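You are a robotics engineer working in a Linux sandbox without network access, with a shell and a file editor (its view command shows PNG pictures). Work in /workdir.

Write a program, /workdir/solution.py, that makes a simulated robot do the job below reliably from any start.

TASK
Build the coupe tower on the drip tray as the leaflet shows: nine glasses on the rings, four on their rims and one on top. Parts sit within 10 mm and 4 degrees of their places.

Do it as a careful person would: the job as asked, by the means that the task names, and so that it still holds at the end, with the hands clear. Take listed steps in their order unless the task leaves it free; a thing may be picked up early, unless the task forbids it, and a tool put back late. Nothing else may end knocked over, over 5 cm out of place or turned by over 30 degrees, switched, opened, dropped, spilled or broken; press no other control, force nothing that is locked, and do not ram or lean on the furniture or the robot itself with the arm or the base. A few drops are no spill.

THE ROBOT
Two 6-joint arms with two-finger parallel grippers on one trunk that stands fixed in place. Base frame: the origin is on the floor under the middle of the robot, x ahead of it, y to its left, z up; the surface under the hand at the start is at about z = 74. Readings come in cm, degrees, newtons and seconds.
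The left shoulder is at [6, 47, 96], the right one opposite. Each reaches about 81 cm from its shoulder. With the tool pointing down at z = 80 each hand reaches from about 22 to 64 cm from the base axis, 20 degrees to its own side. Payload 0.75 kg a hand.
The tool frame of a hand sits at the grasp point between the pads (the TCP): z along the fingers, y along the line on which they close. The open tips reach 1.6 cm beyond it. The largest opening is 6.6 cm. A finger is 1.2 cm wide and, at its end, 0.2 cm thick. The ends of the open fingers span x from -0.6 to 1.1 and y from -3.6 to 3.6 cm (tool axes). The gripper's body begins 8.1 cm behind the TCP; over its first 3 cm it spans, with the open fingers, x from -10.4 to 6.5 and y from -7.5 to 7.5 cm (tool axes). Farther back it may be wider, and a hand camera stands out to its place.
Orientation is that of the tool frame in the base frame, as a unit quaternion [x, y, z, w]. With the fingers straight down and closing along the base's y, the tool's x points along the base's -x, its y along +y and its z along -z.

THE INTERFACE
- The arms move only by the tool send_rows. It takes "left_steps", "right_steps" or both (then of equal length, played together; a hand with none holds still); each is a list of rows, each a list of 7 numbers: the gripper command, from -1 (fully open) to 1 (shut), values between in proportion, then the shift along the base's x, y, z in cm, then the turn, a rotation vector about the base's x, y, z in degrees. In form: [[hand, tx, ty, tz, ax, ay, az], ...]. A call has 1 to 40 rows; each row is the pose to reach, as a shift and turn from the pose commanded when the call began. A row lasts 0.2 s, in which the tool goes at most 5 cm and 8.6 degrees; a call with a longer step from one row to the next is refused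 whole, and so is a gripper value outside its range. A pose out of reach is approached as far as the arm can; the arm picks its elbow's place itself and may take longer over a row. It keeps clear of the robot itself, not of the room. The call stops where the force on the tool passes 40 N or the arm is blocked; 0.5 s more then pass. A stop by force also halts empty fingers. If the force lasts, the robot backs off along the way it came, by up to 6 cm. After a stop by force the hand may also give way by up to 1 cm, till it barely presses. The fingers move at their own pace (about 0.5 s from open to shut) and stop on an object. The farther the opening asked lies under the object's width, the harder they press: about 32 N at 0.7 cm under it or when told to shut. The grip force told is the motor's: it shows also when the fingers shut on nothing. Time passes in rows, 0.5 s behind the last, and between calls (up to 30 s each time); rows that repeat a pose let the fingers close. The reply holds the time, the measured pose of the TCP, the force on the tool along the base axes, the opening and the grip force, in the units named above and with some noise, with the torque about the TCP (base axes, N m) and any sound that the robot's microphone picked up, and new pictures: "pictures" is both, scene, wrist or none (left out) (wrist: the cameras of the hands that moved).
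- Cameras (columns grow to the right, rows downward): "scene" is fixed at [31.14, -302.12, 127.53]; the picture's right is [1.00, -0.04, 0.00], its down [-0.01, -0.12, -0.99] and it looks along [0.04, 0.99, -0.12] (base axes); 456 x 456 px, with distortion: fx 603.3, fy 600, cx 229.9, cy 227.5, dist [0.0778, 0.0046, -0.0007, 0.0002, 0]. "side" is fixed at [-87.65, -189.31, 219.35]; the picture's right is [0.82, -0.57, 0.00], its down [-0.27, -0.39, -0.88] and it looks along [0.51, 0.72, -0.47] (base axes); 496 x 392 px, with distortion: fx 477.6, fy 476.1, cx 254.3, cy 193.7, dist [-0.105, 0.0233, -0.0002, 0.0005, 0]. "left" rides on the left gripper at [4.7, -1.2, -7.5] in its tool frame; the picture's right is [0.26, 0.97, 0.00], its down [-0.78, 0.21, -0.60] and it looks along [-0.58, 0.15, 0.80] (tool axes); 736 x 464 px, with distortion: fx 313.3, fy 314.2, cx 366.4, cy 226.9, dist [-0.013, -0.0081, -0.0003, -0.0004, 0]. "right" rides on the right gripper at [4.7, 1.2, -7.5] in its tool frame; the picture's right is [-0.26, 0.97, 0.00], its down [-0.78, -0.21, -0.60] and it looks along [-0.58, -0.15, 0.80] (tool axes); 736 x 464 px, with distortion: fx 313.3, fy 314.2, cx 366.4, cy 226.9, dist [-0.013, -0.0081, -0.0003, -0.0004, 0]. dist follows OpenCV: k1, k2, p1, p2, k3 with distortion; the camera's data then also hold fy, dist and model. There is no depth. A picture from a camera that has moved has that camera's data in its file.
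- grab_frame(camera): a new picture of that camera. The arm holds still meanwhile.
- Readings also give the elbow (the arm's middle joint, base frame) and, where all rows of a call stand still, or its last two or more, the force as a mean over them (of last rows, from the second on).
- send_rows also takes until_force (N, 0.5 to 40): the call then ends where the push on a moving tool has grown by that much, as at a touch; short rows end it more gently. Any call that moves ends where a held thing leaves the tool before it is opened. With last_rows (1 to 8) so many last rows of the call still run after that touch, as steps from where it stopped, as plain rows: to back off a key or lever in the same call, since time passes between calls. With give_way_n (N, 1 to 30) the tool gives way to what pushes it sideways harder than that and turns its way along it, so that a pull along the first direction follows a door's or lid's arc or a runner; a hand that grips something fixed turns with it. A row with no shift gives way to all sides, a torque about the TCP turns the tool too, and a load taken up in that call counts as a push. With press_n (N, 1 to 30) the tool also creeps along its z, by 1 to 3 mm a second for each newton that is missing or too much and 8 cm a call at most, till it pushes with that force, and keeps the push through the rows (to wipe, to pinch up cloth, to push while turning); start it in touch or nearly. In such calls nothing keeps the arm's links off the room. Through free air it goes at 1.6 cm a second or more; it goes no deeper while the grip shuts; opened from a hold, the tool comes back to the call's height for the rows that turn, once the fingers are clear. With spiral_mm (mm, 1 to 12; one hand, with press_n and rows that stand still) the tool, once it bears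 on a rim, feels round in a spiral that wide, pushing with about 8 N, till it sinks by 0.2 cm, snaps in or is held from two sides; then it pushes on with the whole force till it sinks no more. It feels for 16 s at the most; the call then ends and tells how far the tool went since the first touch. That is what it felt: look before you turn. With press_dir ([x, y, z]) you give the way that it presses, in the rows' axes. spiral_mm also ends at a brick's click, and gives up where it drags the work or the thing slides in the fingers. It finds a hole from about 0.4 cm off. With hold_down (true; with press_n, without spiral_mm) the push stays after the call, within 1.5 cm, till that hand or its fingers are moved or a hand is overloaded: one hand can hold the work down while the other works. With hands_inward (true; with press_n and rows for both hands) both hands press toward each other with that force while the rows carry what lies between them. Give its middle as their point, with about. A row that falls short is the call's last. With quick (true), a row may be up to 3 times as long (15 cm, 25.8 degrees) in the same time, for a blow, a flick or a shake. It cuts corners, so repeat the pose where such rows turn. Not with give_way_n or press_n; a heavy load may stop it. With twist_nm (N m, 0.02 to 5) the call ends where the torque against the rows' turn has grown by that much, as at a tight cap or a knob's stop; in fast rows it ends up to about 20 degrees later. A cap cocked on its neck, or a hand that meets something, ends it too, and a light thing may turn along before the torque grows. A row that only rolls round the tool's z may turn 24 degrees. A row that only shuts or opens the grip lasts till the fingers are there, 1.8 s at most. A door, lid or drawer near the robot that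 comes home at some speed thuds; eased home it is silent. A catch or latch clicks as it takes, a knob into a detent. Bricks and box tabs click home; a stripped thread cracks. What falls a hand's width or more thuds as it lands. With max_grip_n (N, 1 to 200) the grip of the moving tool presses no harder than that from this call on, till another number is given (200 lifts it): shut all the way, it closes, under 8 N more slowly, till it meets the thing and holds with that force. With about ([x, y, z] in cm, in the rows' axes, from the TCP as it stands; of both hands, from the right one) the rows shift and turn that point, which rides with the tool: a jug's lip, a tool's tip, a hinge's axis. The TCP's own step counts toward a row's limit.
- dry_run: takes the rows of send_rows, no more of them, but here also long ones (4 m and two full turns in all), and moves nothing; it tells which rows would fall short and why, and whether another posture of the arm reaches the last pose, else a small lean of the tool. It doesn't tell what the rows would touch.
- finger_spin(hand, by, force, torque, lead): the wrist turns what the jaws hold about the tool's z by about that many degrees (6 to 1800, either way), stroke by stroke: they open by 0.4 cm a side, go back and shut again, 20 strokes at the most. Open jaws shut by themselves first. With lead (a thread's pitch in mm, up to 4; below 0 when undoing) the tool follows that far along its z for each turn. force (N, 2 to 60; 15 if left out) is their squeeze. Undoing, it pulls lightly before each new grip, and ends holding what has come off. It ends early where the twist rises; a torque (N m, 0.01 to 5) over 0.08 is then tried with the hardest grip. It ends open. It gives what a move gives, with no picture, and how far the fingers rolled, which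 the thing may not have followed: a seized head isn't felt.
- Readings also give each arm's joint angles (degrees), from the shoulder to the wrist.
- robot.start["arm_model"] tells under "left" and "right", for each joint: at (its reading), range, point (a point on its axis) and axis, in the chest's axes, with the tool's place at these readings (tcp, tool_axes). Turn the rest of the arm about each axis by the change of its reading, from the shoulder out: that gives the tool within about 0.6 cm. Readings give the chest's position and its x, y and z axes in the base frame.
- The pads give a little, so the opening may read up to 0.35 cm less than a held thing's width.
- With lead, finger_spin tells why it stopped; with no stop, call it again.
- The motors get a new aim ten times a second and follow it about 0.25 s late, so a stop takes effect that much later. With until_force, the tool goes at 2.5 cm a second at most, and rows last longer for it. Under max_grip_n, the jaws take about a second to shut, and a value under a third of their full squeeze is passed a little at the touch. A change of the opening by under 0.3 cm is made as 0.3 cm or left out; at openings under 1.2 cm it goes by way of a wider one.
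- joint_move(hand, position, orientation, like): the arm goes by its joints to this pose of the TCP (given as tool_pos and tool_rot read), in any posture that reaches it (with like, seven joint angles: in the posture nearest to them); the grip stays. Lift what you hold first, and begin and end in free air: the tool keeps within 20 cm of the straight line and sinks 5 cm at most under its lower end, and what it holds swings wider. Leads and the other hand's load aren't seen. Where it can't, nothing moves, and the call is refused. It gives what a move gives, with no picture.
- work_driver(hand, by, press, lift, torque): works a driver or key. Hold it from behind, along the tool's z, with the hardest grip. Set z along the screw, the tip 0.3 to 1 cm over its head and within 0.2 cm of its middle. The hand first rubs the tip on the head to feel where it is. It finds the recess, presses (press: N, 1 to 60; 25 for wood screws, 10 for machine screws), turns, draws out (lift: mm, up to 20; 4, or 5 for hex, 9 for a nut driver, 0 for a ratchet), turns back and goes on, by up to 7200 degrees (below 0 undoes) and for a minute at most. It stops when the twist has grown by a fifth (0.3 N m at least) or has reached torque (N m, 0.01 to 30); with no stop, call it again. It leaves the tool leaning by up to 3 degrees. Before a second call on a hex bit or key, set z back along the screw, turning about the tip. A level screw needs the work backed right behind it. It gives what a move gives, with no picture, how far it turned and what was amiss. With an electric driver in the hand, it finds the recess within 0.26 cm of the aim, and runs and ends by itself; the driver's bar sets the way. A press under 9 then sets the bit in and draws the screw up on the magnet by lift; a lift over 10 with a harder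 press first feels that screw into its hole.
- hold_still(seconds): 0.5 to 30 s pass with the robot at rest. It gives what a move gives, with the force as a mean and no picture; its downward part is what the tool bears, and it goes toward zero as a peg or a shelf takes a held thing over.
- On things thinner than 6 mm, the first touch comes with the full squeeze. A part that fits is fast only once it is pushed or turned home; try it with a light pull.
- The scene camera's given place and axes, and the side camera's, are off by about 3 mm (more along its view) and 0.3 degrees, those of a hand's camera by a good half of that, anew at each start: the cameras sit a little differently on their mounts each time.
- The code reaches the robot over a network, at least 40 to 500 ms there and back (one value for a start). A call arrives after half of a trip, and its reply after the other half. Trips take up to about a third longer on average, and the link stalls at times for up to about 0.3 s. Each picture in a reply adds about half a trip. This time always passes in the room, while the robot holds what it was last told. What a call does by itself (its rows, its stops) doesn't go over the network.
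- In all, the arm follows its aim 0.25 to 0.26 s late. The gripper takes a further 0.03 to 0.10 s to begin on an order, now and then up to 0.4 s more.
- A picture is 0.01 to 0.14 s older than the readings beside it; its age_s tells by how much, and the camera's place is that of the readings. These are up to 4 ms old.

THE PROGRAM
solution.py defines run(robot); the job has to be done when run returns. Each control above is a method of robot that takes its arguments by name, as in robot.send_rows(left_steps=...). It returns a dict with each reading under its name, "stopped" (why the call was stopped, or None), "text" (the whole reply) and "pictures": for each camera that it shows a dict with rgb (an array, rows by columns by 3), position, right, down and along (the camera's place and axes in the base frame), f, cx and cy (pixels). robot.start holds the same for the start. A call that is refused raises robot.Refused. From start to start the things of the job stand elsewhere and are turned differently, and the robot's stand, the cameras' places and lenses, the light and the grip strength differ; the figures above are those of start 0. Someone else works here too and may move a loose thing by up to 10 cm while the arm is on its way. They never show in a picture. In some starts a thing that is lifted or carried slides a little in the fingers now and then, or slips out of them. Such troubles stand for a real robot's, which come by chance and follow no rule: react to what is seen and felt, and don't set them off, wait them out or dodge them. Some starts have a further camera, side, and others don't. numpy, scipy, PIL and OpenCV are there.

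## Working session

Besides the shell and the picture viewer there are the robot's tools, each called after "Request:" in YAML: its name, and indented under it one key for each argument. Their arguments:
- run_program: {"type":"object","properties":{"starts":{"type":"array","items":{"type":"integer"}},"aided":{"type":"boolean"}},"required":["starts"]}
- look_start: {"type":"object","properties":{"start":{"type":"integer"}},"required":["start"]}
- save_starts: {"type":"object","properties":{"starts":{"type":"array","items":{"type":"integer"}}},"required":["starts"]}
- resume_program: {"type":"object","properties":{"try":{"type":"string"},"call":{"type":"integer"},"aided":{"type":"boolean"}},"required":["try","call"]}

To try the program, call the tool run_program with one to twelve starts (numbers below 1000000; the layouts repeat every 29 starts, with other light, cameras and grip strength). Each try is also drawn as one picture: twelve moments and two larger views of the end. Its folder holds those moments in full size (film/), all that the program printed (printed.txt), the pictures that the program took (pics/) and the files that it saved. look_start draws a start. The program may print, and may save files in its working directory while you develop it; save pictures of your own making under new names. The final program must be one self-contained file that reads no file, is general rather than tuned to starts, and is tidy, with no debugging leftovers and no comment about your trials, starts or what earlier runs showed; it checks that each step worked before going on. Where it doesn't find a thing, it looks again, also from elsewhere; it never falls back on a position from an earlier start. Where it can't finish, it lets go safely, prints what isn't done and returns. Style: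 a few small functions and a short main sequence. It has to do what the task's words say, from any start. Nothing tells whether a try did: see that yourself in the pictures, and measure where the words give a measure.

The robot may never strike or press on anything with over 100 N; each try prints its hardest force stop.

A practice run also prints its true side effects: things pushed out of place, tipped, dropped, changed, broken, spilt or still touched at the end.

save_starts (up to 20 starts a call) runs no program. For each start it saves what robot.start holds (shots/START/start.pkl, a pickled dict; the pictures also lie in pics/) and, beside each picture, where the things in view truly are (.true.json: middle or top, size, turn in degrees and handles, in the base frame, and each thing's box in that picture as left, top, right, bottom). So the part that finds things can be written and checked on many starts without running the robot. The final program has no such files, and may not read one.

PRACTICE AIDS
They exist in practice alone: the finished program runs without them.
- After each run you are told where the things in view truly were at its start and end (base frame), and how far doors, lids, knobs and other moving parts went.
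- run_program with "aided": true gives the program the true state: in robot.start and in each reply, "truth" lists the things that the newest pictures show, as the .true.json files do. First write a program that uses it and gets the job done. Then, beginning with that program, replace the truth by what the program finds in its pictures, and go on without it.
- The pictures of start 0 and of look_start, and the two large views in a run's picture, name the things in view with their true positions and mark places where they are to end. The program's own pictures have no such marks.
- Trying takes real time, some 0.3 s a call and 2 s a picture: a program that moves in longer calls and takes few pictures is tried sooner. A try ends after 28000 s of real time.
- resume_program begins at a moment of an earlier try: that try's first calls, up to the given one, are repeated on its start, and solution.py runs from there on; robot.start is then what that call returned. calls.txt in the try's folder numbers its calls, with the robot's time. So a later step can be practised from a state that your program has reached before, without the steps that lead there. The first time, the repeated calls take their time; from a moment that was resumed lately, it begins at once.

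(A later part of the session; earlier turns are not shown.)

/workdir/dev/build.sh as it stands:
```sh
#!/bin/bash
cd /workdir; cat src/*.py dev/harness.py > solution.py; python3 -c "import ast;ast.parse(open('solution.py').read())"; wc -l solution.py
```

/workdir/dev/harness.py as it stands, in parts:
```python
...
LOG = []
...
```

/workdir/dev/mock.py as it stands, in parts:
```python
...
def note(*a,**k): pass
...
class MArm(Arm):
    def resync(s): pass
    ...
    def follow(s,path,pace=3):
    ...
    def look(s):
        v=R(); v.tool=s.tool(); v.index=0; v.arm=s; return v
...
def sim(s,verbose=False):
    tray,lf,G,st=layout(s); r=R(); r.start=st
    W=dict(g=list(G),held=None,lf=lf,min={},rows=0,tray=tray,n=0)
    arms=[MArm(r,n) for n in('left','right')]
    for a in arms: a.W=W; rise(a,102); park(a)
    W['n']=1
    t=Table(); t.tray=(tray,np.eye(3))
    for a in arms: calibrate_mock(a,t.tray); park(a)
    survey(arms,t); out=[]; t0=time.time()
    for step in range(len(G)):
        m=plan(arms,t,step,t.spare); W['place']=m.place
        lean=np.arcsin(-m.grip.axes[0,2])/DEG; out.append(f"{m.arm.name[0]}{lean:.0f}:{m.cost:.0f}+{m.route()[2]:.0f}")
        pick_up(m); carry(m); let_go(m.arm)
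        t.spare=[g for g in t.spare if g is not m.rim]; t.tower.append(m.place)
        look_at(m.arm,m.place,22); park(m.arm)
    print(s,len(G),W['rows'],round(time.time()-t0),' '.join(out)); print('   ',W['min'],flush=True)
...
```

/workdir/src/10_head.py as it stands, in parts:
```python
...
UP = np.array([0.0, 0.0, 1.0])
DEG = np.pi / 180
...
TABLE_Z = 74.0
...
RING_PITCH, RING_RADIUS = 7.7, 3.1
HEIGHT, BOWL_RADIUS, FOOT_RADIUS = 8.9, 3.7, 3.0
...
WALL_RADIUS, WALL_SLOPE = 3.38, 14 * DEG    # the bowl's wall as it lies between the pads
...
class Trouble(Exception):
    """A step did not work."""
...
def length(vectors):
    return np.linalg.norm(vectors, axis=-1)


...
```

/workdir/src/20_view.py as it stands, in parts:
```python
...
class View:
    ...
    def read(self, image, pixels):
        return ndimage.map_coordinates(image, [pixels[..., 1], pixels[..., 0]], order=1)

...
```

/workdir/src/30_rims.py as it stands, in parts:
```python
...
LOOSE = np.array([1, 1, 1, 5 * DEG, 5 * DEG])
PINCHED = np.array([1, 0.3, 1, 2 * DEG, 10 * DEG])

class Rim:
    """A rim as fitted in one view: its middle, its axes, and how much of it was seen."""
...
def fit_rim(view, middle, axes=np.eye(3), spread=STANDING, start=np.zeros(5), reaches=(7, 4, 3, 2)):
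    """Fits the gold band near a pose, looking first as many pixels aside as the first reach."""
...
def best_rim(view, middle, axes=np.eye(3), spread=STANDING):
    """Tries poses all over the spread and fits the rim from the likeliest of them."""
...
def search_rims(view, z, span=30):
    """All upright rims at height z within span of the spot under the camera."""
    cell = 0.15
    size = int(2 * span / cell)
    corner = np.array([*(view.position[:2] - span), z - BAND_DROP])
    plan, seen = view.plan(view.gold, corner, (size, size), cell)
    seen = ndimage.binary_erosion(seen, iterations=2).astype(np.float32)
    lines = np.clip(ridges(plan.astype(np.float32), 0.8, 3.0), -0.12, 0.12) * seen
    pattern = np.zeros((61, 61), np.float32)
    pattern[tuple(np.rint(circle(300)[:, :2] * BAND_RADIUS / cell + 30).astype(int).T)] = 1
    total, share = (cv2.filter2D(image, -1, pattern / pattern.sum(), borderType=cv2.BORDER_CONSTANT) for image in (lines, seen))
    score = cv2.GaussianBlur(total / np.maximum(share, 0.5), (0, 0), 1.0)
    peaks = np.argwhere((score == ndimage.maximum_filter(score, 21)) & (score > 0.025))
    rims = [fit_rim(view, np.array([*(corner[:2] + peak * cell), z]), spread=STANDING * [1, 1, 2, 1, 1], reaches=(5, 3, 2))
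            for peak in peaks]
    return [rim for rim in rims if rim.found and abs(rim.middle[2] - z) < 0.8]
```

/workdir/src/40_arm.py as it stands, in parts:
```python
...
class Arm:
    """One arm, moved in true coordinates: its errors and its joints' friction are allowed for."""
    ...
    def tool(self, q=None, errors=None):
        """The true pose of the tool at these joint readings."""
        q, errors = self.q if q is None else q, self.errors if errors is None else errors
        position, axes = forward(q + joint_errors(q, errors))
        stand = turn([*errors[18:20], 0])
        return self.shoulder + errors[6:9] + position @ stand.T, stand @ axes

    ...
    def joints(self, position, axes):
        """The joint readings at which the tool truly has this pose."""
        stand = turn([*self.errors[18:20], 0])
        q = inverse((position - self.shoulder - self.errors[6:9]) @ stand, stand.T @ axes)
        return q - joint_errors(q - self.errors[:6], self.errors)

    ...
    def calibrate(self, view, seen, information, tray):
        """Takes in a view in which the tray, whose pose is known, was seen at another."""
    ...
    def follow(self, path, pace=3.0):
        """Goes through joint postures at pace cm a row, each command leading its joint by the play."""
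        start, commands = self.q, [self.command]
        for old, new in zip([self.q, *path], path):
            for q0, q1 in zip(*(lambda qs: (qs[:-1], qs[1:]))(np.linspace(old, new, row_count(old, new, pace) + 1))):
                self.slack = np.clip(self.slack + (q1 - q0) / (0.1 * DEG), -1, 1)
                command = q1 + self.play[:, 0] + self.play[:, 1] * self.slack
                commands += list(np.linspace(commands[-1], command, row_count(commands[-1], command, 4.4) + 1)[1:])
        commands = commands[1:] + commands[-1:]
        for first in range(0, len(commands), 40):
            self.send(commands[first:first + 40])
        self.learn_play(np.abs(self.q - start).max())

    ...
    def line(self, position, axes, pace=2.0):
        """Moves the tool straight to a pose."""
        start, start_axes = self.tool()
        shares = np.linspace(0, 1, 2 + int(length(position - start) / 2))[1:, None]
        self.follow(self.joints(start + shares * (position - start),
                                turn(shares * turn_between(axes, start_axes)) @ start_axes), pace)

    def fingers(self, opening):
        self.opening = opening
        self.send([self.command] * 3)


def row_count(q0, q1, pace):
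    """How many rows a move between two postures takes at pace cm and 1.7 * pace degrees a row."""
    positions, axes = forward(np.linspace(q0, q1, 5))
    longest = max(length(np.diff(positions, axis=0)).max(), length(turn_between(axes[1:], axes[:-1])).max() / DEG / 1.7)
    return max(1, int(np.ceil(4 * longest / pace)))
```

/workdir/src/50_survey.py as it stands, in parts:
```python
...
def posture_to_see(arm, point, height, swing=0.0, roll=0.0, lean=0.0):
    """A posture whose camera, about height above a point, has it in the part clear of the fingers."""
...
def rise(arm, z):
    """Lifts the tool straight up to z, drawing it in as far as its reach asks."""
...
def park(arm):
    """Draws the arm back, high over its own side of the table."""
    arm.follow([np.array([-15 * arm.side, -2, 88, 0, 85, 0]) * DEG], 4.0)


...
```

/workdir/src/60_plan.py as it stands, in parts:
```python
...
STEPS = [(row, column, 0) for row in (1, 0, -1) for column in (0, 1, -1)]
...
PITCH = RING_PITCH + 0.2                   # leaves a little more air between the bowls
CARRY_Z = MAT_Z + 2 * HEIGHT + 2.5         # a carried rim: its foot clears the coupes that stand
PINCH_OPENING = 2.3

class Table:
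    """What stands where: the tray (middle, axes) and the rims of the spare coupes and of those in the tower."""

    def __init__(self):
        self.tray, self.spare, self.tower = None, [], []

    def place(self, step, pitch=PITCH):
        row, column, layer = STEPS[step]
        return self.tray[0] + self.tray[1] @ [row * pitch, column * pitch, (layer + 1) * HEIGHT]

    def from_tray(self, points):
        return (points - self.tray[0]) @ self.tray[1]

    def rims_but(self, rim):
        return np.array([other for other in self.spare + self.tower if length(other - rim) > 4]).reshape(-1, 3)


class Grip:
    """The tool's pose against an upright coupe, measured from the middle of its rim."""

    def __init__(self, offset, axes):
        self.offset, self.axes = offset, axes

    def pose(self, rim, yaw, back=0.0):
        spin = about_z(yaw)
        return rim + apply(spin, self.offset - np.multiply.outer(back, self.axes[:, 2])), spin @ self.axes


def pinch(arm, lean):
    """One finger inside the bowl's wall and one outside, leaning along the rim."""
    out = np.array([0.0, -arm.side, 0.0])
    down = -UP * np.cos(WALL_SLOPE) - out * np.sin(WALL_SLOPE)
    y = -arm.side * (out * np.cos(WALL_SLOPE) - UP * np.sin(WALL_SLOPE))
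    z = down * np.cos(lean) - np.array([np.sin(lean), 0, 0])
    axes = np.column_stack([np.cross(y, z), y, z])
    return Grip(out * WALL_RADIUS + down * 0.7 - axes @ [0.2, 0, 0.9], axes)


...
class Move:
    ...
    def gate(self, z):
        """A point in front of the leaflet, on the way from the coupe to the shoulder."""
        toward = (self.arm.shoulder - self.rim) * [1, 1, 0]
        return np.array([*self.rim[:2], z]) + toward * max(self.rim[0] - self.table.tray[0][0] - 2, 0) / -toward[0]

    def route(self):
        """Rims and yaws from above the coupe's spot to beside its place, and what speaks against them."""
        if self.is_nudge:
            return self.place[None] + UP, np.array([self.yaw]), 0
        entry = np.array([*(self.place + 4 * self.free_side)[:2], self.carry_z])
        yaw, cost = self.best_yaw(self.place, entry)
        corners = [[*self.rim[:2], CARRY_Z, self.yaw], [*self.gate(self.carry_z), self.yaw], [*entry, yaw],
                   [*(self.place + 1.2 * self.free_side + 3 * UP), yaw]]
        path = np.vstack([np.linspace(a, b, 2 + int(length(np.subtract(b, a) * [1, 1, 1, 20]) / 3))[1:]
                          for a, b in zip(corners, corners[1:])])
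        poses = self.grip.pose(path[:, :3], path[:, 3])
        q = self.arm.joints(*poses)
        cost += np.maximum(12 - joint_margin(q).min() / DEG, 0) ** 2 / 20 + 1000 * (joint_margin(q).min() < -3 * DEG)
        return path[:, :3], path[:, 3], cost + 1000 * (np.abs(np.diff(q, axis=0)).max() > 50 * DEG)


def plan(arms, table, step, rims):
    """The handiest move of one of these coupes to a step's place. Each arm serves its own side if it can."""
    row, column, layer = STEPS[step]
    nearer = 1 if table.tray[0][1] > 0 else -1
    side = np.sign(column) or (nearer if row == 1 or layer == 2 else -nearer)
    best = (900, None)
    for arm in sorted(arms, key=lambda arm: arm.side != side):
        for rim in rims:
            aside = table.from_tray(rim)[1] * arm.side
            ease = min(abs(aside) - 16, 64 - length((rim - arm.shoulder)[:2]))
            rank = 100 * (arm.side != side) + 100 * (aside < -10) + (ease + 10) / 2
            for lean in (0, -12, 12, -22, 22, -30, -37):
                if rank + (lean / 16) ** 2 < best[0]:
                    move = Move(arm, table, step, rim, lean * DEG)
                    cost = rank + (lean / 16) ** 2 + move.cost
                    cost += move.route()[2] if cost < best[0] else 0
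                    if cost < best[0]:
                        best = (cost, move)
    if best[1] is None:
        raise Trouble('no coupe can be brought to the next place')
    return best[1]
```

```bash
cd /workdir; python3 - <<'E'
s=open('src/30_rims.py').read()
s=s.replace("PINCHED = np.array([1, 0.3, 1, 2 * DEG, 10 * DEG])","SLID = np.array([1.2, 0.4, 1.2, 5 * DEG, 14 * DEG])\nHELD_FAST = np.array([0.15, 0.1, 0.15, 0.8 * DEG, 0.8 * DEG])")
s=s.replace("return [rim for rim in rims if rim.found and abs(rim.middle[2] - z) < 0.8]","return [rim for rim in rims if rim.found and rim.traced > 0.6 * rim.in_view and abs(rim.middle[2] - z) < 0.9]")
open('src/30_rims.py','w').write(s)
s=open('src/40_arm.py').read()
s=s.replace("""            for q0, q1 in zip(*(lambda qs: (qs[:-1], qs[1:]))(np.linspace(old, new, row_count(old, new, pace) + 1))):
                self.slack = np.clip(self.slack + (q1 - q0) / (0.1 * DEG), -1, 1)
                command = q1 + self.play[:, 0] + self.play[:, 1] * self.slack
""","""            count = row_count(old, new, pace)
            for q in np.linspace(old, new, count + 1)[1:]:
                self.slack = np.clip(self.slack + (new - old) / count / (0.1 * DEG), -1, 1)
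                command = q + self.play[:, 0] + self.play[:, 1] * self.slack
""")
s=s.replace("""    def fingers(self, opening):""","""    @property
    def holds(self):
        return self.opening == 0 and self.width > 0.1

    def fingers(self, opening):""")
open('src/40_arm.py','w').write(s)

s=open('src/60_plan.py').read()
a=s.index('class Table'); b=s.index('class Grip')
s=s[:a]+'''class Table:
    """What stands where: the tray (middle, axes), the spare coupes' rims and, by step, those in the tower."""

    def __init__(self):
        self.tray, self.spare, self.tower = None, [], {}

    def place(self, step, pitch=PITCH):
        row, column, layer = STEPS[step]
        return self.tray[0] + self.tray[1] @ [row * pitch, column * pitch, (layer + 1) * HEIGHT]

    def from_tray(self, points):
        return (points - self.tray[0]) @ self.tray[1]

    def rims_but(self, point):
        rims = self.spare + [rim.middle for rim in self.tower.values()]
        return np.array([rim for rim in rims if length(rim - point) > 4]).reshape(-1, 3)

    def sits_well(self, step, strictly):
        rim = self.tower[step]
        if strictly and length((rim.middle - self.place(step))[:2]) > 0.42:
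            return False
        return length(rim.middle - self.place(step, RING_PITCH)) < 0.9 and rim.tilt < 3.5 * DEG


'''+s[b:]
s=s.replace('''    out = np.array([0.0, -arm.side, 0.0])
    down = -UP * np.cos(WALL_SLOPE) - out * np.sin(WALL_SLOPE)
    y = -arm.side * (out * np.cos(WALL_SLOPE) - UP * np.sin(WALL_SLOPE))
''','''    out, slope = np.array([0.0, -arm.side, 0.0]), WALL_SLOPE * np.cos(lean) ** 2
    down = -UP * np.cos(slope) - out * np.sin(slope)
    y = -arm.side * (out * np.cos(slope) - UP * np.sin(slope))
''')
s=s.replace('''        corners = [[*self.rim[:2], CARRY_Z, self.yaw], [*self.gate(self.carry_z), self.yaw], [*entry, yaw],
                   [*(self.place + 1.2 * self.free_side + 3 * UP), yaw]]
        path = np.vstack([np.linspace(a, b, 2 + int(length(np.subtract(b, a) * [1, 1, 1, 20]) / 3))[1:]
                          for a, b in zip(corners, corners[1:])])
''','''        corners = [[*self.rim[:2], CARRY_Z, self.yaw], [*self.gate(self.carry_z), self.yaw], [*entry, yaw],
                   [*(self.place + 1.2 * self.free_side + 3 * UP), yaw]]
        path = np.vstack([corners[0]] + [np.linspace(a, b, 2 + int(length(np.subtract(b, a) * [1, 1, 1, 20]) / 3))[1:]
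                                         for a, b in zip(corners, corners[1:])])
''')
s=s.replace("ease = min(abs(aside) - 16, 64 - length((rim - arm.shoulder)[:2]))\n            rank = 100 * (arm.side != side) + 100 * (aside < -10) + (ease + 10) / 2",
"ease = min(abs(aside) - 16, 3 * (60 - length((rim - arm.shoulder)[:2])))\n            rank = 100 * (arm.side != side) + 100 * (aside < -10) + ease / 2")
open('src/60_plan.py','w').write(s)
E
cat > src/70_build.py <<'E'

# ---------------------------------------------------------------- taking stock

def look_at(arm, point, height, roll=0):
    arm.follow([posture_to_see(arm, point, height, roll=roll * arm.side * DEG)], 4.0)
    return arm.look()


def survey(arms, table, roll=0):
    """Looks over the table, from more and more places, till all the coupes are accounted for."""
    usual = [(-8, 24), (8, 24), (22, 28), (18, 42), (4, 40), (-10, 40)]
    further = [(8, 6), (-6, 6), (-20, 4), (-18, 20), (0, 18), (14, 18), (14, 34), (30, 38), (10, 52), (-4, 52), (-18, 36), (0, 32)]
    rims = []
    for spots, more_roll in ((usual, 0), (further, 0), (usual + further, 50)):
        for arm in arms:
            for x, y in spots:
                view = look_at(arm, table.tray[0] + [x, y * arm.side, HEIGHT], 28, roll + more_roll)
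                rims += search_rims(view, TABLE_Z + HEIGHT)
            park(arm)
        known = [rim.middle for rim in table.tower.values()]
        for rim in sorted(rims, key=lambda rim: -rim.traced):
            if all(length((rim.middle - other)[:2]) > 5 for other in known):
                known.append(rim.middle)
        table.spare = known[len(table.tower):len(STEPS)]
        if len(known) >= len(STEPS):
            return
    raise Trouble(f'only {len(known)} coupes were found standing')


def inspect(arm, table, last):
    """Measures the coupes of one layer, up to this step; says whether they are all there."""
    steps = [step for step in range(max(table.tower, default=0) + 2)
             if (step in table.tower or step == last) and STEPS[step][2] == STEPS[last][2]]
    seen = {}
    for roll in (0, 50, -50):
        for target in steps[::-1]:
            if target not in seen:
                view = look_at(arm, table.place(target), 22, roll)
                for step in set(steps) - set(seen):
                    rim = (best_rim if step == target else fit_rim)(view, table.place(step), spread=LOOSE)
                    if rim.found and rim.in_view > 0.7 and abs(rim.middle[2] - table.place(step)[2]) < 1:
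                        seen[step] = rim
    park(arm)
    table.tower = {step: rim for step, rim in table.tower.items() if step not in steps} | seen
    return len(seen) == len(steps)


# ---------------------------------------------------------------- moving a coupe

def pick_up(move):
    """Closes in on the coupe by sight and pinches its wall."""
    arm = move.arm
    arm.fingers(PINCH_OPENING)
    arm.follow([arm.joints(*move.grip.pose(move.gate(max(move.rim[2], CARRY_Z - 7)), move.yaw, 9))], 4.0)
    for back in (9, 4, 2.2, 0.7, 0):
        arm.line(*move.grip.pose(move.rim, move.yaw, back), 3.0 if back > 3 else 1.0)
        if back != 0.7:
            rim = best_rim(arm.look(), move.rim)
            if not rim.found or length(rim.middle - move.rim) > (1.5 if back else 0.6):
                raise Trouble('a coupe is not where it was')
            move.rim = rim.middle
    arm.fingers(0)
    if not arm.holds:
        raise Trouble('the fingers shut on nothing')


def measure_grip(move, is_new=False):
    """Sees how the coupe sits in the fingers just now."""
    view = move.arm.look()
    position, axes = view.tool
    glass = axes @ move.grip.axes.T
    middle = position - glass @ move.grip.offset
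    held, slid = fit_rim(view, middle, glass, HELD_FAST), best_rim(view, middle, glass, SLID)
    rim = slid if is_new or slid.traced > held.traced + 0.08 else held
    if rim.found:
        move.grip = Grip(rim.axes.T @ (position - rim.middle), rim.axes.T @ axes)
    elif not move.arm.holds:
        raise Trouble('the coupe has left the fingers')


def carry(move):
    """Lifts the coupe and brings it to just above its place; returns the hand's yaw there."""
    arm = move.arm
    position, axes = arm.tool()
    arm.line(position + UP * (0.8 if move.is_nudge else 2), axes, 1.0)
    measure_grip(move, is_new=True)
    if not move.is_nudge:
        arm.line(*move.grip.pose(np.array([*move.rim[:2], CARRY_Z]), move.yaw))
        measure_grip(move)
    rims, yaws, _ = move.route()
    arm.follow(arm.joints(*move.grip.pose(rims, yaws)))
    return yaws[-1]


def lower(move, place, yaw):
    """Eases the coupe down, coming in from the free side, till its foot touches."""
    for height in (1.2, 0.4, -0.1):
        measure_grip(move)
        move.arm.line(*move.grip.pose(place + UP * height + move.free_side * 0.35 * max(height, 0), yaw), 0.8)
    measure_grip(move)
    position, axes = move.grip.pose(place - 0.1 * UP, yaw)
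    if length(position - move.arm.tool()[0]) > 0.4:
        move.arm.line(position, axes, 0.8)


def let_go(arm):
    """Opens the fingers and draws them out along their length."""
    arm.fingers(PINCH_OPENING)
    position, axes = arm.tool()
    for back, pace in ((1.0, 0.8), (3, 1.0), (9, 3.0)):
        arm.line(position - back * axes[:, 2], axes, pace)


def give_up(move):
    """Takes a coupe that is still held back to where it stood, and gets the hand clear."""
    arm = move.arm
    if arm.holds:
        rims, yaws, _ = move.route()
        path = arm.joints(*move.grip.pose(rims, yaws))
        arm.follow(path[length(path - arm.q).argmin()::-1])
        arm.line(*move.grip.pose(move.rim + UP * (1 if move.is_nudge else 3), move.yaw))
        lower(move, move.rim, move.yaw)
    if arm.tool()[0][2] < move.carry_z - 4 or arm.holds:
        let_go(arm)


def bring(move):
    """Makes one move; says whether it went through."""
    try:
        pick_up(move)
        lower(move, move.place, carry(move))
        let_go(move.arm)
        return True
    except Trouble as trouble:
        print(f'Trying again: {trouble}.')
        give_up(move)
        park(move.arm)
        return False


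# ---------------------------------------------------------------- the job

def prepare(arms, table):
    for arm in arms:
        arm.resync()
        rise(arm, 102)
        park(arm)
    table.tray = find_tray(arms[0])
    for arm in arms:
        calibrate(arm, table.tray)
        park(arm)
    survey(arms, table)


def build(arms, table):
    """Fills the places in the leaflet's order, and resets any coupe that does not sit well."""
    tries = [0] * len(STEPS)
    while wrong := [step for step in range(len(STEPS)) if step not in table.tower or not table.sits_well(step, tries[step] < 3)]:
        step = wrong[0]
        if tries[step] == 6:
            raise Trouble(f'coupe {step + 1} could not be set in its place')
        tries[step] += 1
        move = plan(arms, table, step, [table.tower[step].middle] if step in table.tower else table.spare)
        went_through = bring(move)
        table.spare = [rim for rim in table.spare if length(rim - move.rim) > 4]
        if not (inspect(move.arm, table, step) and went_through):
            survey(arms, table, roll=-20 * (tries[step] - 1) % 60)


def run(robot):
    arms, table = [Arm(robot, 'left'), Arm(robot, 'right')], Table()
    try:
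        prepare(arms, table)
        build(arms, table)
        print('The tower stands.')
    except Trouble as trouble:
        print(f'Not done: {trouble}. {len(table.tower)} of {len(STEPS)} coupes are in the tower.')
E
cat >> dev/harness.py <<'E'
_find_tray, _plan, _measure, _inspect, _survey = find_tray, plan, measure_grip, inspect, survey
def find_tray(*a):
    t = _find_tray(*a); note('tray', tray=t); return t
def plan(arms, table, step, rims):
    m = _plan(arms, table, step, rims)
    note('plan', step=step, arm=m.arm.name, rim=m.rim, yaw=m.yaw, grip=(m.grip.offset, m.grip.axes), cost=m.cost, place=m.place, nudge=m.is_nudge)
    if m.is_nudge: print('nudge', step, (m.rim - m.place).round(2))
    return m
def measure_grip(move, is_new=False):
    old = move.grip; i = len(LOG)
    try:
        _measure(move, is_new)
    finally:
        new = move.grip
        note('held', look=i, old=(old.offset, old.axes), grip=(new.offset, new.axes), found=new is not old)
        foot = lambda g: g.axes.T @ (-UP * HEIGHT - g.offset)
        if new is old: print('unseen in hand, call', move.arm.robot.n)
        elif not is_new and length(foot(new) - foot(old)) > 0.3: print('slid', move.arm.robot.n, (foot(new) - foot(old)).round(2))
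def inspect(arm, table, last):
    r = _inspect(arm, table, last)
    note('inspect', step=last, ok=r, tower={s: v.__dict__ for s, v in table.tower.items()})
    return r
def survey(arms, table, **k):
    i = len(LOG)
    try:
        _survey(arms, table, **k)
    finally:
        note('survey', spare=list(table.spare)); print('survey', sum(l['kind'] == 'look' for l in LOG[i:]), 'views', len(table.spare), 'spare')
E
cd dev; python3 - <<'E'
s=open('mock.py').read()
s=s.replace("pick_up(m); carry(m); let_go(m.arm)","pick_up(m); lower(m,m.place,carry(m)); let_go(m.arm)")
s=s.replace("t.spare=[g for g in t.spare if g is not m.rim]; t.tower.append(m.place)","t.spare=[g for g in t.spare if length(g-m.rim)>4]; t.tower[step]=Rim(m.place,np.eye(3),1,1)")
s=s.replace("    survey(arms,t); out=[]","    survey(arms,t); out=[]")
open('mock.py','w').write(s)
s=open('t8.py').read()
s=s.replace("PINCHED","SLID")
open('t8.py','w').write(s)
E
python3 mock.py 22 6 0 11 5 28 12 2; python3 t8.py 9 | tail -12; ./build.sh
```

```text
22 TROUBLE the fingers shut on nothing
6 TROUBLE the fingers shut on nothing
0 TROUBLE the fingers shut on nothing
11 TROUBLE the fingers shut on nothing
5 TROUBLE the fingers shut on nothing
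28 TROUBLE the fingers shut on nothing
12 TROUBLE the fingers shut on nothing
2 TROUBLE the fingers shut on nothing
uns/009_start3 12 561 held 0 [-0.09  0.07 -0.09  0.92 -0.8   0.21  0.49] 1
uns/009_start3 12 563 held 0 [ 0.03  0.01 -0.05 -1.65 -1.64  2.33  0.52] 0
high  -15 13 mean [ 0.    0.04  0.02 -0.05  0.11  0.12  0.96] std [0.04 0.03 0.04 0.02 0.02 0.03 0.02] min share 0.9
high  -40 5 mean [-0.08  0.09  0.05 -0.19  0.02  0.21  0.73] std [0.07 0.06 0.06 0.07 0.06 0.07 0.15] min share 0.54
near  -15 12 mean [-0.    0.03 -0.   -0.03  0.09  0.11  0.9 ] std [0.03 0.04 0.02 0.03 0.03 0.03 0.04] min share 0.83
near  -40 2 mean [-0.17  0.06  0.08 -0.2   0.09  0.23  0.84] std [0.07 0.09 0.06 0.12 0.   0.11 0.05] min share 0.78
in    -15 12 mean [ 0.03 -0.03 -0.03 -0.4   0.84  0.96  0.87] std [0.05 0.04 0.02 0.2  0.21 0.19 0.04] min share 0.78
in    -40 2 mean [-0.01 -0.04 -0.01 -0.82  0.56  1.    0.87] std [0.05 0.05 0.05 0.19 0.01 0.15 0.05] min share 0.81
held  -15 72 mean [ 0.03 -0.02 -0.05  0.15  0.14  0.    0.71] std [0.08 0.08 0.07 1.08 0.71 0.76 0.1 ] min share 0.49
held  -40 12 mean [-0.01 -0.04 -0.04 -1.33  2.57  0.51  0.74] std [0.05 0.07 0.04 1.67 2.05 0.64 0.1 ] min share 0.6
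0.12517426380744348
939 solution.py
```

```bash
cd /workdir; ls; ls dev src runs; wc -l src/*.py
```

```text
dev
pics
runs
shots
solution.py
src
start0
dev:
a1.py
a2.py
a3.py
a4.py
a5.py
a6.py
a7.py
base.py
base2.py
build.sh
cam.py
e1.py
e2.py
e3.py
e4.py
e5.py
harness.py
kin.py
lay_a.png
lay_b.png
layouts.py
lib.py
mock.py
plot.py
poses4.pkl
ringfit.py
t0.py
t1.py
t10.py
t2.py
t3.py
t4.py
t5.py
t6.py
t7.py
t8.py
t9.py
v.png
v2.png

runs:
003_start10
004_start10
005_start10
006_start10
007_start10
008_start19
008_start22
008_start3
009_start22
009_start3

src:
10_head.py
20_view.py
30_rims.py
40_arm.py
50_survey.py
60_plan.py
70_build.py
   93 src/10_head.py
  162 src/20_view.py
   70 src/30_rims.py
  152 src/40_arm.py
   60 src/50_survey.py
  149 src/60_plan.py
  177 src/70_build.py
  863 total
```

```bash
cd /workdir; cat src/10_head.py src/20_view.py src/30_rims.py
```

```text
"""Builds the coupe tower on the drip tray in the leaflet's order.

Each arm first calibrates itself on the tray's rings. The coupes are found by their gold rims,
pinched by the wall of the bowl, measured in the hand, set down and looked at again.
Lengths are in cm and angles in radians unless a name or comment says otherwise.
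"""
import cv2
import numpy as np
from scipy import ndimage
from scipy.optimize import least_squares
from scipy.spatial.transform import Rotation

UP = np.array([0.0, 0.0, 1.0])
DEG = np.pi / 180

# The tray and the coupes.
TABLE_Z = 74.0
MAT_Z = TABLE_Z + 0.45
RING_PITCH, RING_RADIUS = 7.7, 3.1
HEIGHT, BOWL_RADIUS, FOOT_RADIUS = 8.9, 3.7, 3.0
BAND_RADIUS, BAND_DROP = 3.58, 0.16        # middle line of the gold band
BAND_CUT = np.array([[3.46, -0.12], [3.5, -0.035], [3.58, 0], [3.66, -0.035], [3.7, -0.12], [3.63, -0.36], [3.5, -0.2]])
WALL_RADIUS, WALL_SLOPE = 3.38, 14 * DEG    # the bowl's wall as it lies between the pads

# The arms.
UPPER_ARM, FOREARM, HAND = 30.594, 30.0, 20.0
UPPER_ARM_BEND = 11.31 * DEG
FULL_OPENING = 6.6


class Trouble(Exception):
    """A step did not work."""


# ---------------------------------------------------------------- geometry

def turn(vector):
    vector = np.array(vector, float)
    return Rotation.from_rotvec(vector.reshape(-1, 3)).as_matrix().reshape(*vector.shape, 3)


def turn_between(new, old):
    return Rotation.from_matrix(new @ np.swapaxes(old, -1, -2)).as_rotvec()


def about_z(angle):
    return turn(np.multiply.outer(angle, UP))


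def about_y(angle):
    return turn(np.multiply.outer(angle, [0.0, 1.0, 0.0]))


def length(vectors):
    return np.linalg.norm(vectors, axis=-1)


def unit(vectors):
    return vectors / (length(vectors)[..., None] + 1e-12)


def apply(matrices, vectors):
    return np.einsum('...ij,...j->...i', matrices, vectors)


def forward(q):
    """Tool position (from the shoulder) and axes for joint angles q[..., 6]."""
    heading = about_z(q[..., 0])
    upper, fore = heading @ about_y(q[..., 1]), heading @ about_y(q[..., 1] + q[..., 2])
    axes = fore @ about_z(q[..., 3]) @ about_y(q[..., 4]) @ about_z(q[..., 5])
    return upper[..., 2] * UPPER_ARM + fore[..., 2] * FOREARM + axes[..., 2] * HAND, axes


def inverse(position, axes):
    """Joint angles, elbow up and wrist bent down; out of reach, the elbow comes out straight."""
    wrist = position - axes[..., 2] * HAND
    heading = np.arctan2(wrist[..., 1], wrist[..., 0])
    cosine = (length(wrist) ** 2 - UPPER_ARM ** 2 - FOREARM ** 2) / (2 * UPPER_ARM * FOREARM)
    elbow = np.arccos(np.clip(cosine, -1, 1))
    pitch = (np.arctan2(length(wrist[..., :2]), wrist[..., 2])
             - np.arctan2(FOREARM * np.sin(elbow), UPPER_ARM + FOREARM * np.cos(elbow)))
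    rest = np.swapaxes(about_z(heading) @ about_y(pitch + elbow), -1, -2) @ axes
    return np.stack([heading, pitch, elbow, np.arctan2(rest[..., 1, 2], rest[..., 0, 2]),
                     np.arccos(np.clip(rest[..., 2, 2], -1, 1)),
                     np.arctan2(rest[..., 2, 1], -rest[..., 2, 0])], -1)


def joint_margin(q):
    """How far a posture is from joint limits, a straight elbow and a straight wrist."""
    low = np.array([-120, -70, 18, -125, 14, -168]) * DEG
    high = np.array([120, 78, 150, 125, 118, 168]) * DEG
    return np.minimum(q - low, high - q).min(-1)


# ---------------------------------------------------------------- pictures

# One finger as cuts across it (tool frame, pad at y = 0): z, least and greatest x, thickness.
FINGER_CUTS = [(1.8, -0.4, 0.72, 0.3), (-3.0, -1.6, 1.85, 2.0), (-3.6, -1.8, 2.2, 3.0),
               (-4.6, -1.9, 2.4, 3.2), (-6.6, -1.7, 1.8, 3.2)]
FINGER = np.array([[[x, y, z] for x in (low, high) for y in (0, thick)] for z, low, high, thick in FINGER_CUTS])


def gold_and_glint(rgb):
    """How yellow each pixel is, and how much it is a thin streak of the picture's brightest light."""
    green, blue = np.moveaxis(rgb[..., 1:], -1, 0) / np.percentile(rgb[..., 1], 99.95)
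    yellow = np.log((green + 0.04) / (blue + 0.04))
    bright = np.clip((green - 0.7) / 0.25, 0, 1)
    return (np.tanh((yellow - np.median(yellow[:200])) / 0.35),
            cv2.morphologyEx(bright, cv2.MORPH_TOPHAT, np.ones((9, 9))))


class View:
    """A hand camera's picture, with the calibrated pose from which it was taken."""

    def __init__(self, picture, q, camera, tool, opening):
        self.q, self.tool = q, tool
        self.position, self.axes = camera
        self.focal = np.array([picture['f'], picture.get('fy', picture['f'])])
        self.middle = np.array([picture['cx'], picture['cy']])
        self.lens = picture.get('dist', np.zeros(5))
        rgb = cv2.GaussianBlur(np.asarray(picture['rgb'], np.float32), (0, 0), 0.7)
        self.grey = rgb.mean(2)
        self.gold, self.glint = gold_and_glint(rgb)
        self.free = np.zeros(self.grey.shape, np.float32)
        self.free[2:-2, 2:-2] = 1
        for side in (1, -1):
            cuts = self.pixels(tool[0] + ((FINGER + [0, opening / 2, 0]) * [1, side, 1]) @ tool[1].T)
            for pair in zip(cuts, cuts[1:]):
                cv2.fillConvexPoly(self.free, cv2.convexHull(np.vstack(pair).astype(np.int32)), 0)

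    def pixels(self, points):
        local = (points - self.position) @ self.axes
        x, y = np.moveaxis(local[..., :2] / np.maximum(local[..., 2:], 0.05), -1, 0)
        k1, k2, p1, p2, k3 = self.lens
        r2 = np.minimum(x * x + y * y, 2.5)
        gain = 1 + r2 * (k1 + r2 * (k2 + r2 * k3))
        flat = np.stack([x * gain + 2 * p1 * x * y + p2 * r2 + 2 * p2 * np.minimum(x * x, r2),
                         y * gain + 2 * p2 * x * y + p1 * r2 + 2 * p1 * np.minimum(y * y, r2)], -1)
        return np.clip(flat, -30, 30) * self.focal + self.middle

    def normals(self, points, along):
        return unit(self.pixels(points + 0.01 * along) - self.pixels(points))[:, ::-1] * [1, -1]

    def read(self, image, pixels):
        return ndimage.map_coordinates(image, [pixels[..., 1], pixels[..., 0]], order=1)

    def sees(self, pixels):
        return self.read(self.free, pixels) > 0.99

    def plan(self, image, corner, size, cell):
        """The picture laid out on a level plane (rows along x), and where that is in view."""
        grid = np.moveaxis(np.mgrid[:size[0], :size[1], :1][..., 0], 0, -1)
        pixels = self.pixels(corner + grid * cell)
        return self.read(image, pixels), self.sees(pixels)


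def circle(count):
    angles = np.arange(count) * 2 * np.pi / count
    return np.stack([np.cos(angles), np.sin(angles), 0 * angles], -1)


def ridges(image, narrow, wide):
    return cv2.GaussianBlur(image, (0, 0), narrow) - cv2.GaussianBlur(image, (0, 0), wide)


def trace_line(view, image, points, along, half_width, reach):
    """Looks across a predicted curve for a bright line that is half_width pixels wide a side.

    Returns the line's pixels, the curve's normals, the line's contrast and which points are in view.
    """
    pixels, normals = view.pixels(points), view.normals(points, along)
    shifts = np.arange(-reach, reach + 0.01, 0.5)

    def at(across):
        return pixels[:, None] + normals[:, None] * (shifts + across[:, None])[..., None]

    inner, outer = np.maximum(half_width - 1.2, 0), half_width + 1.8
    steps = np.array([view.read(image, at(s * inner)) - view.read(image, at(s * outer)) for s in (1, -1)])
    free = view.sees(at(outer)) & view.sees(at(-outer))
    score = np.where(free, steps.mean(0), 0)
    rows, best = np.arange(len(points)), np.clip(score.argmax(1), 1, len(shifts) - 2)
    before, peak, after = (score[rows, best + k] for k in (-1, 0, 1))
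    found = shifts[best] + 0.25 * (after - before) / np.maximum(2 * peak - before - after, 1e-6)
    is_peak = (peak >= np.maximum(before, after)) & free[rows, best - 1] & free[rows, best + 1]
    contrast = np.where(is_peak, steps.min(0)[rows, best], 0)
    return pixels + normals * np.clip(found, -reach, reach)[:, None], normals, contrast, free[:, len(shifts) // 2]


def fit_curve(view, shape, pixels, normals, start, mean, spread, tolerance):
    """Robust fit of shape(parameters) to traced pixels under a Gaussian prior.

    Returns the parameters, each pixel's miss and the information that the pixels give.
    """
    def misses(x):
        return ((view.pixels(shape(x)) - pixels) * normals).sum(1)

    x = np.array(start, float)
    for _ in range(5):
        miss = misses(x)
        slopes = np.stack([(misses(x + 1e-4 * e) - miss) / 1e-4 for e in np.eye(len(x))], 1)
        weights = 1 / (tolerance ** 2 + miss ** 2) ** 2 * tolerance ** 2
        information = slopes.T @ (slopes * weights[:, None])
        x -= np.linalg.solve(information + np.diag(spread ** -2.0),
                             slopes.T @ (weights * miss) + (x - mean) / spread ** 2)
    return x, misses(x), information


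# ---------------------------------------------------------------- the tray

RING_MIDDLES = np.array([[i, j, 0.0] for i in (-1, 0, 1) for j in (-1, 0, 1)]) * RING_PITCH


def search_tray(view, around, span):
    """The likeliest place and turn of the nine rings within span of a point."""
    cell, half = 0.2, 60
    size = int(2 * span / cell) + 2 * half + 1
    corner = np.array([*(around[:2] - span - half * cell), MAT_Z])
    plan, seen = view.plan(view.grey, corner, (size, size), cell)
    lines = np.clip(ridges(np.log(plan + 15), 0.8, 2.5), -0.1, 0.1) * ndimage.binary_erosion(seen, iterations=4)
    lines = cv2.GaussianBlur(lines.astype(np.float32), (0, 0), 1.0)
    rings = (RING_MIDDLES[:, None] + RING_RADIUS * circle(100)).reshape(-1, 3)
    best = (-np.inf, None)
    for yaw in np.arange(-45, 45, 2.5) * DEG:
        for scale in (0.94, 0.97, 1.0, 1.03, 1.06):
            cells = np.rint(rings @ about_z(yaw).T * scale / cell).astype(int) + half + 20
            pattern = np.zeros((2 * half + 41,) * 2, np.float32)
            pattern[cells[:, 0], cells[:, 1]] = 1
            score = cv2.filter2D(lines, -1, pattern / pattern.sum(), borderType=cv2.BORDER_CONSTANT)[half:-half, half:-half]
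            if score.max() > best[0]:
                where = np.array([*np.unravel_index(score.argmax(), score.shape), -half]) + half
                best = (score.max(), (corner + where * cell, about_z(yaw), scale))
    return best[1]


def fit_tray(view, middle, axes, scale=1.0, reaches=(9, 6, 4, 2.5, 2)):
    """The tray's pose as this view has it: middle, axes, information and each ring's traced share."""
    count = 48
    outward = np.tile(circle(count), (9, 1))
    rings = np.repeat(RING_MIDDLES, count, 0) + RING_RADIUS * outward
    middle = view.position + (middle - view.position) / scale
    image, x = np.log(view.grey + 15), np.zeros(6)
    spread = np.array([2, 2, 2, 0.06, 0.06, 0.1])

    def placed(x, points):
        return middle + x[:3] + points @ (turn(x[3:]) @ axes).T

    for reach in reaches:
        pixels, normals, contrast, _ = trace_line(view, image, placed(x, rings), np.cross(UP, outward) @ axes.T,
                                                  np.full(len(rings), 1.2), reach)
        good = contrast > 0.12
        x, miss, information = fit_curve(view, lambda x: placed(x, rings[good]), pixels[good], normals[good],
                                         x, 0, spread, max(0.4, reach / 4))
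    good[good] = np.abs(miss) < 0.7
    return middle + x[:3], turn(x[3:]) @ axes, information, good.reshape(9, count).mean(1)


# ---------------------------------------------------------------- the coupes' rims

# How far a rim may be from where it is thought to be: shifts along its own axes, tilts about the first two.
STANDING = np.array([1, 1, 0.4, 0.5 * DEG, 0.5 * DEG])
LOOSE = np.array([1, 1, 1, 5 * DEG, 5 * DEG])
SLID = np.array([1.2, 0.4, 1.2, 5 * DEG, 14 * DEG])
HELD_FAST = np.array([0.15, 0.1, 0.15, 0.8 * DEG, 0.8 * DEG])


class Rim:
    """A rim as fitted in one view: its middle, its axes, and how much of it was seen."""

    def __init__(self, middle, axes, in_view, traced):
        self.middle, self.axes, self.in_view, self.traced = middle, axes, in_view, traced
        self.found = in_view > 0.35 and traced > 0.5 * in_view
        self.tilt = np.arccos(min(axes[2, 2], 1))


def fit_rim(view, middle, axes=np.eye(3), spread=STANDING, start=np.zeros(5), reaches=(7, 4, 3, 2)):
    """Fits the gold band near a pose, looking first as many pixels aside as the first reach."""
    outward, x = circle(120), start
    cuts = outward[:, None] * BAND_CUT[:, :1] + UP * BAND_CUT[:, 1:]
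    along, rows = np.cross(UP, outward) @ axes.T, np.arange(len(cuts))
    image = np.minimum(view.gold + view.glint, 1)

    def posed(x, points):
        return middle + (x[:3] + points @ turn([*x[3:], 0]).T) @ axes.T

    for reach in reaches:
        across = (view.pixels(posed(x, cuts)) * view.normals(posed(x, cuts[:, 2]), along)[:, None]).sum(2)
        band = (cuts[rows, across.argmin(1)] + cuts[rows, across.argmax(1)]) / 2
        pixels, normals, contrast, free = trace_line(view, image, posed(x, band), along,
                                                     np.minimum(np.ptp(across, axis=1) / 2, 12), reach)
        good = contrast > 0.1
        x, miss, _ = fit_curve(view, lambda x: posed(x, band[good]), pixels[good], normals[good],
                               x, 0, 0.3 * spread, max(0.7, reach / 3))
    return Rim(middle + axes @ x[:3], axes @ turn([*x[3:], 0]), free.mean(), (np.abs(miss) < 1.2).sum() / len(band))


def best_rim(view, middle, axes=np.eye(3), spread=STANDING):
    """Tries poses all over the spread and fits the rim from the likeliest of them."""
    band = circle(48) * BAND_RADIUS - UP * BAND_DROP
    image = np.clip(ridges(np.minimum(view.gold + view.glint, 1), 2.5, 12), -0.25, 0.25) * view.free
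    chance, poses = np.random.default_rng(0), np.zeros((1, 5))
    for width in (0.6, 0.2, 0.07):
        poses = np.repeat(poses, 3000 // len(poses), 0)
        poses += chance.normal(size=poses.shape) * spread * width
        tilted = band @ np.swapaxes(turn(np.c_[poses[:, 3:], 0 * poses[:, 0]]), 1, 2)
        scores = view.read(image, view.pixels(middle + (poses[:, None, :3] + tilted) @ axes.T)).mean(1)
        poses = poses[np.argsort(0.002 * ((poses / spread) ** 2).sum(1) - scores)[:30]]
    return max((fit_rim(view, middle, axes, spread, start) for start in (np.zeros(5), poses[0])), key=lambda rim: rim.traced)


def search_rims(view, z, span=30):
    """All upright rims at height z within span of the spot under the camera."""
    cell = 0.15
    size = int(2 * span / cell)
    corner = np.array([*(view.position[:2] - span), z - BAND_DROP])
    plan, seen = view.plan(view.gold, corner, (size, size), cell)
    seen = ndimage.binary_erosion(seen, iterations=2).astype(np.float32)
    lines = np.clip(ridges(plan.astype(np.float32), 0.8, 3.0), -0.12, 0.12) * seen
    pattern = np.zeros((61, 61), np.float32)
    pattern[tuple(np.rint(circle(300)[:, :2] * BAND_RADIUS / cell + 30).astype(int).T)] = 1
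    total, share = (cv2.filter2D(image, -1, pattern / pattern.sum(), borderType=cv2.BORDER_CONSTANT) for image in (lines, seen))
    score = cv2.GaussianBlur(total / np.maximum(share, 0.5), (0, 0), 1.0)
    peaks = np.argwhere((score == ndimage.maximum_filter(score, 21)) & (score > 0.025))
    rims = [fit_rim(view, np.array([*(corner[:2] + peak * cell), z]), spread=STANDING * [1, 1, 2, 1, 1], reaches=(5, 3, 2))
            for peak in peaks]
    return [rim for rim in rims if rim.found and rim.traced > 0.6 * rim.in_view and abs(rim.middle[2] - z) < 0.9]
```

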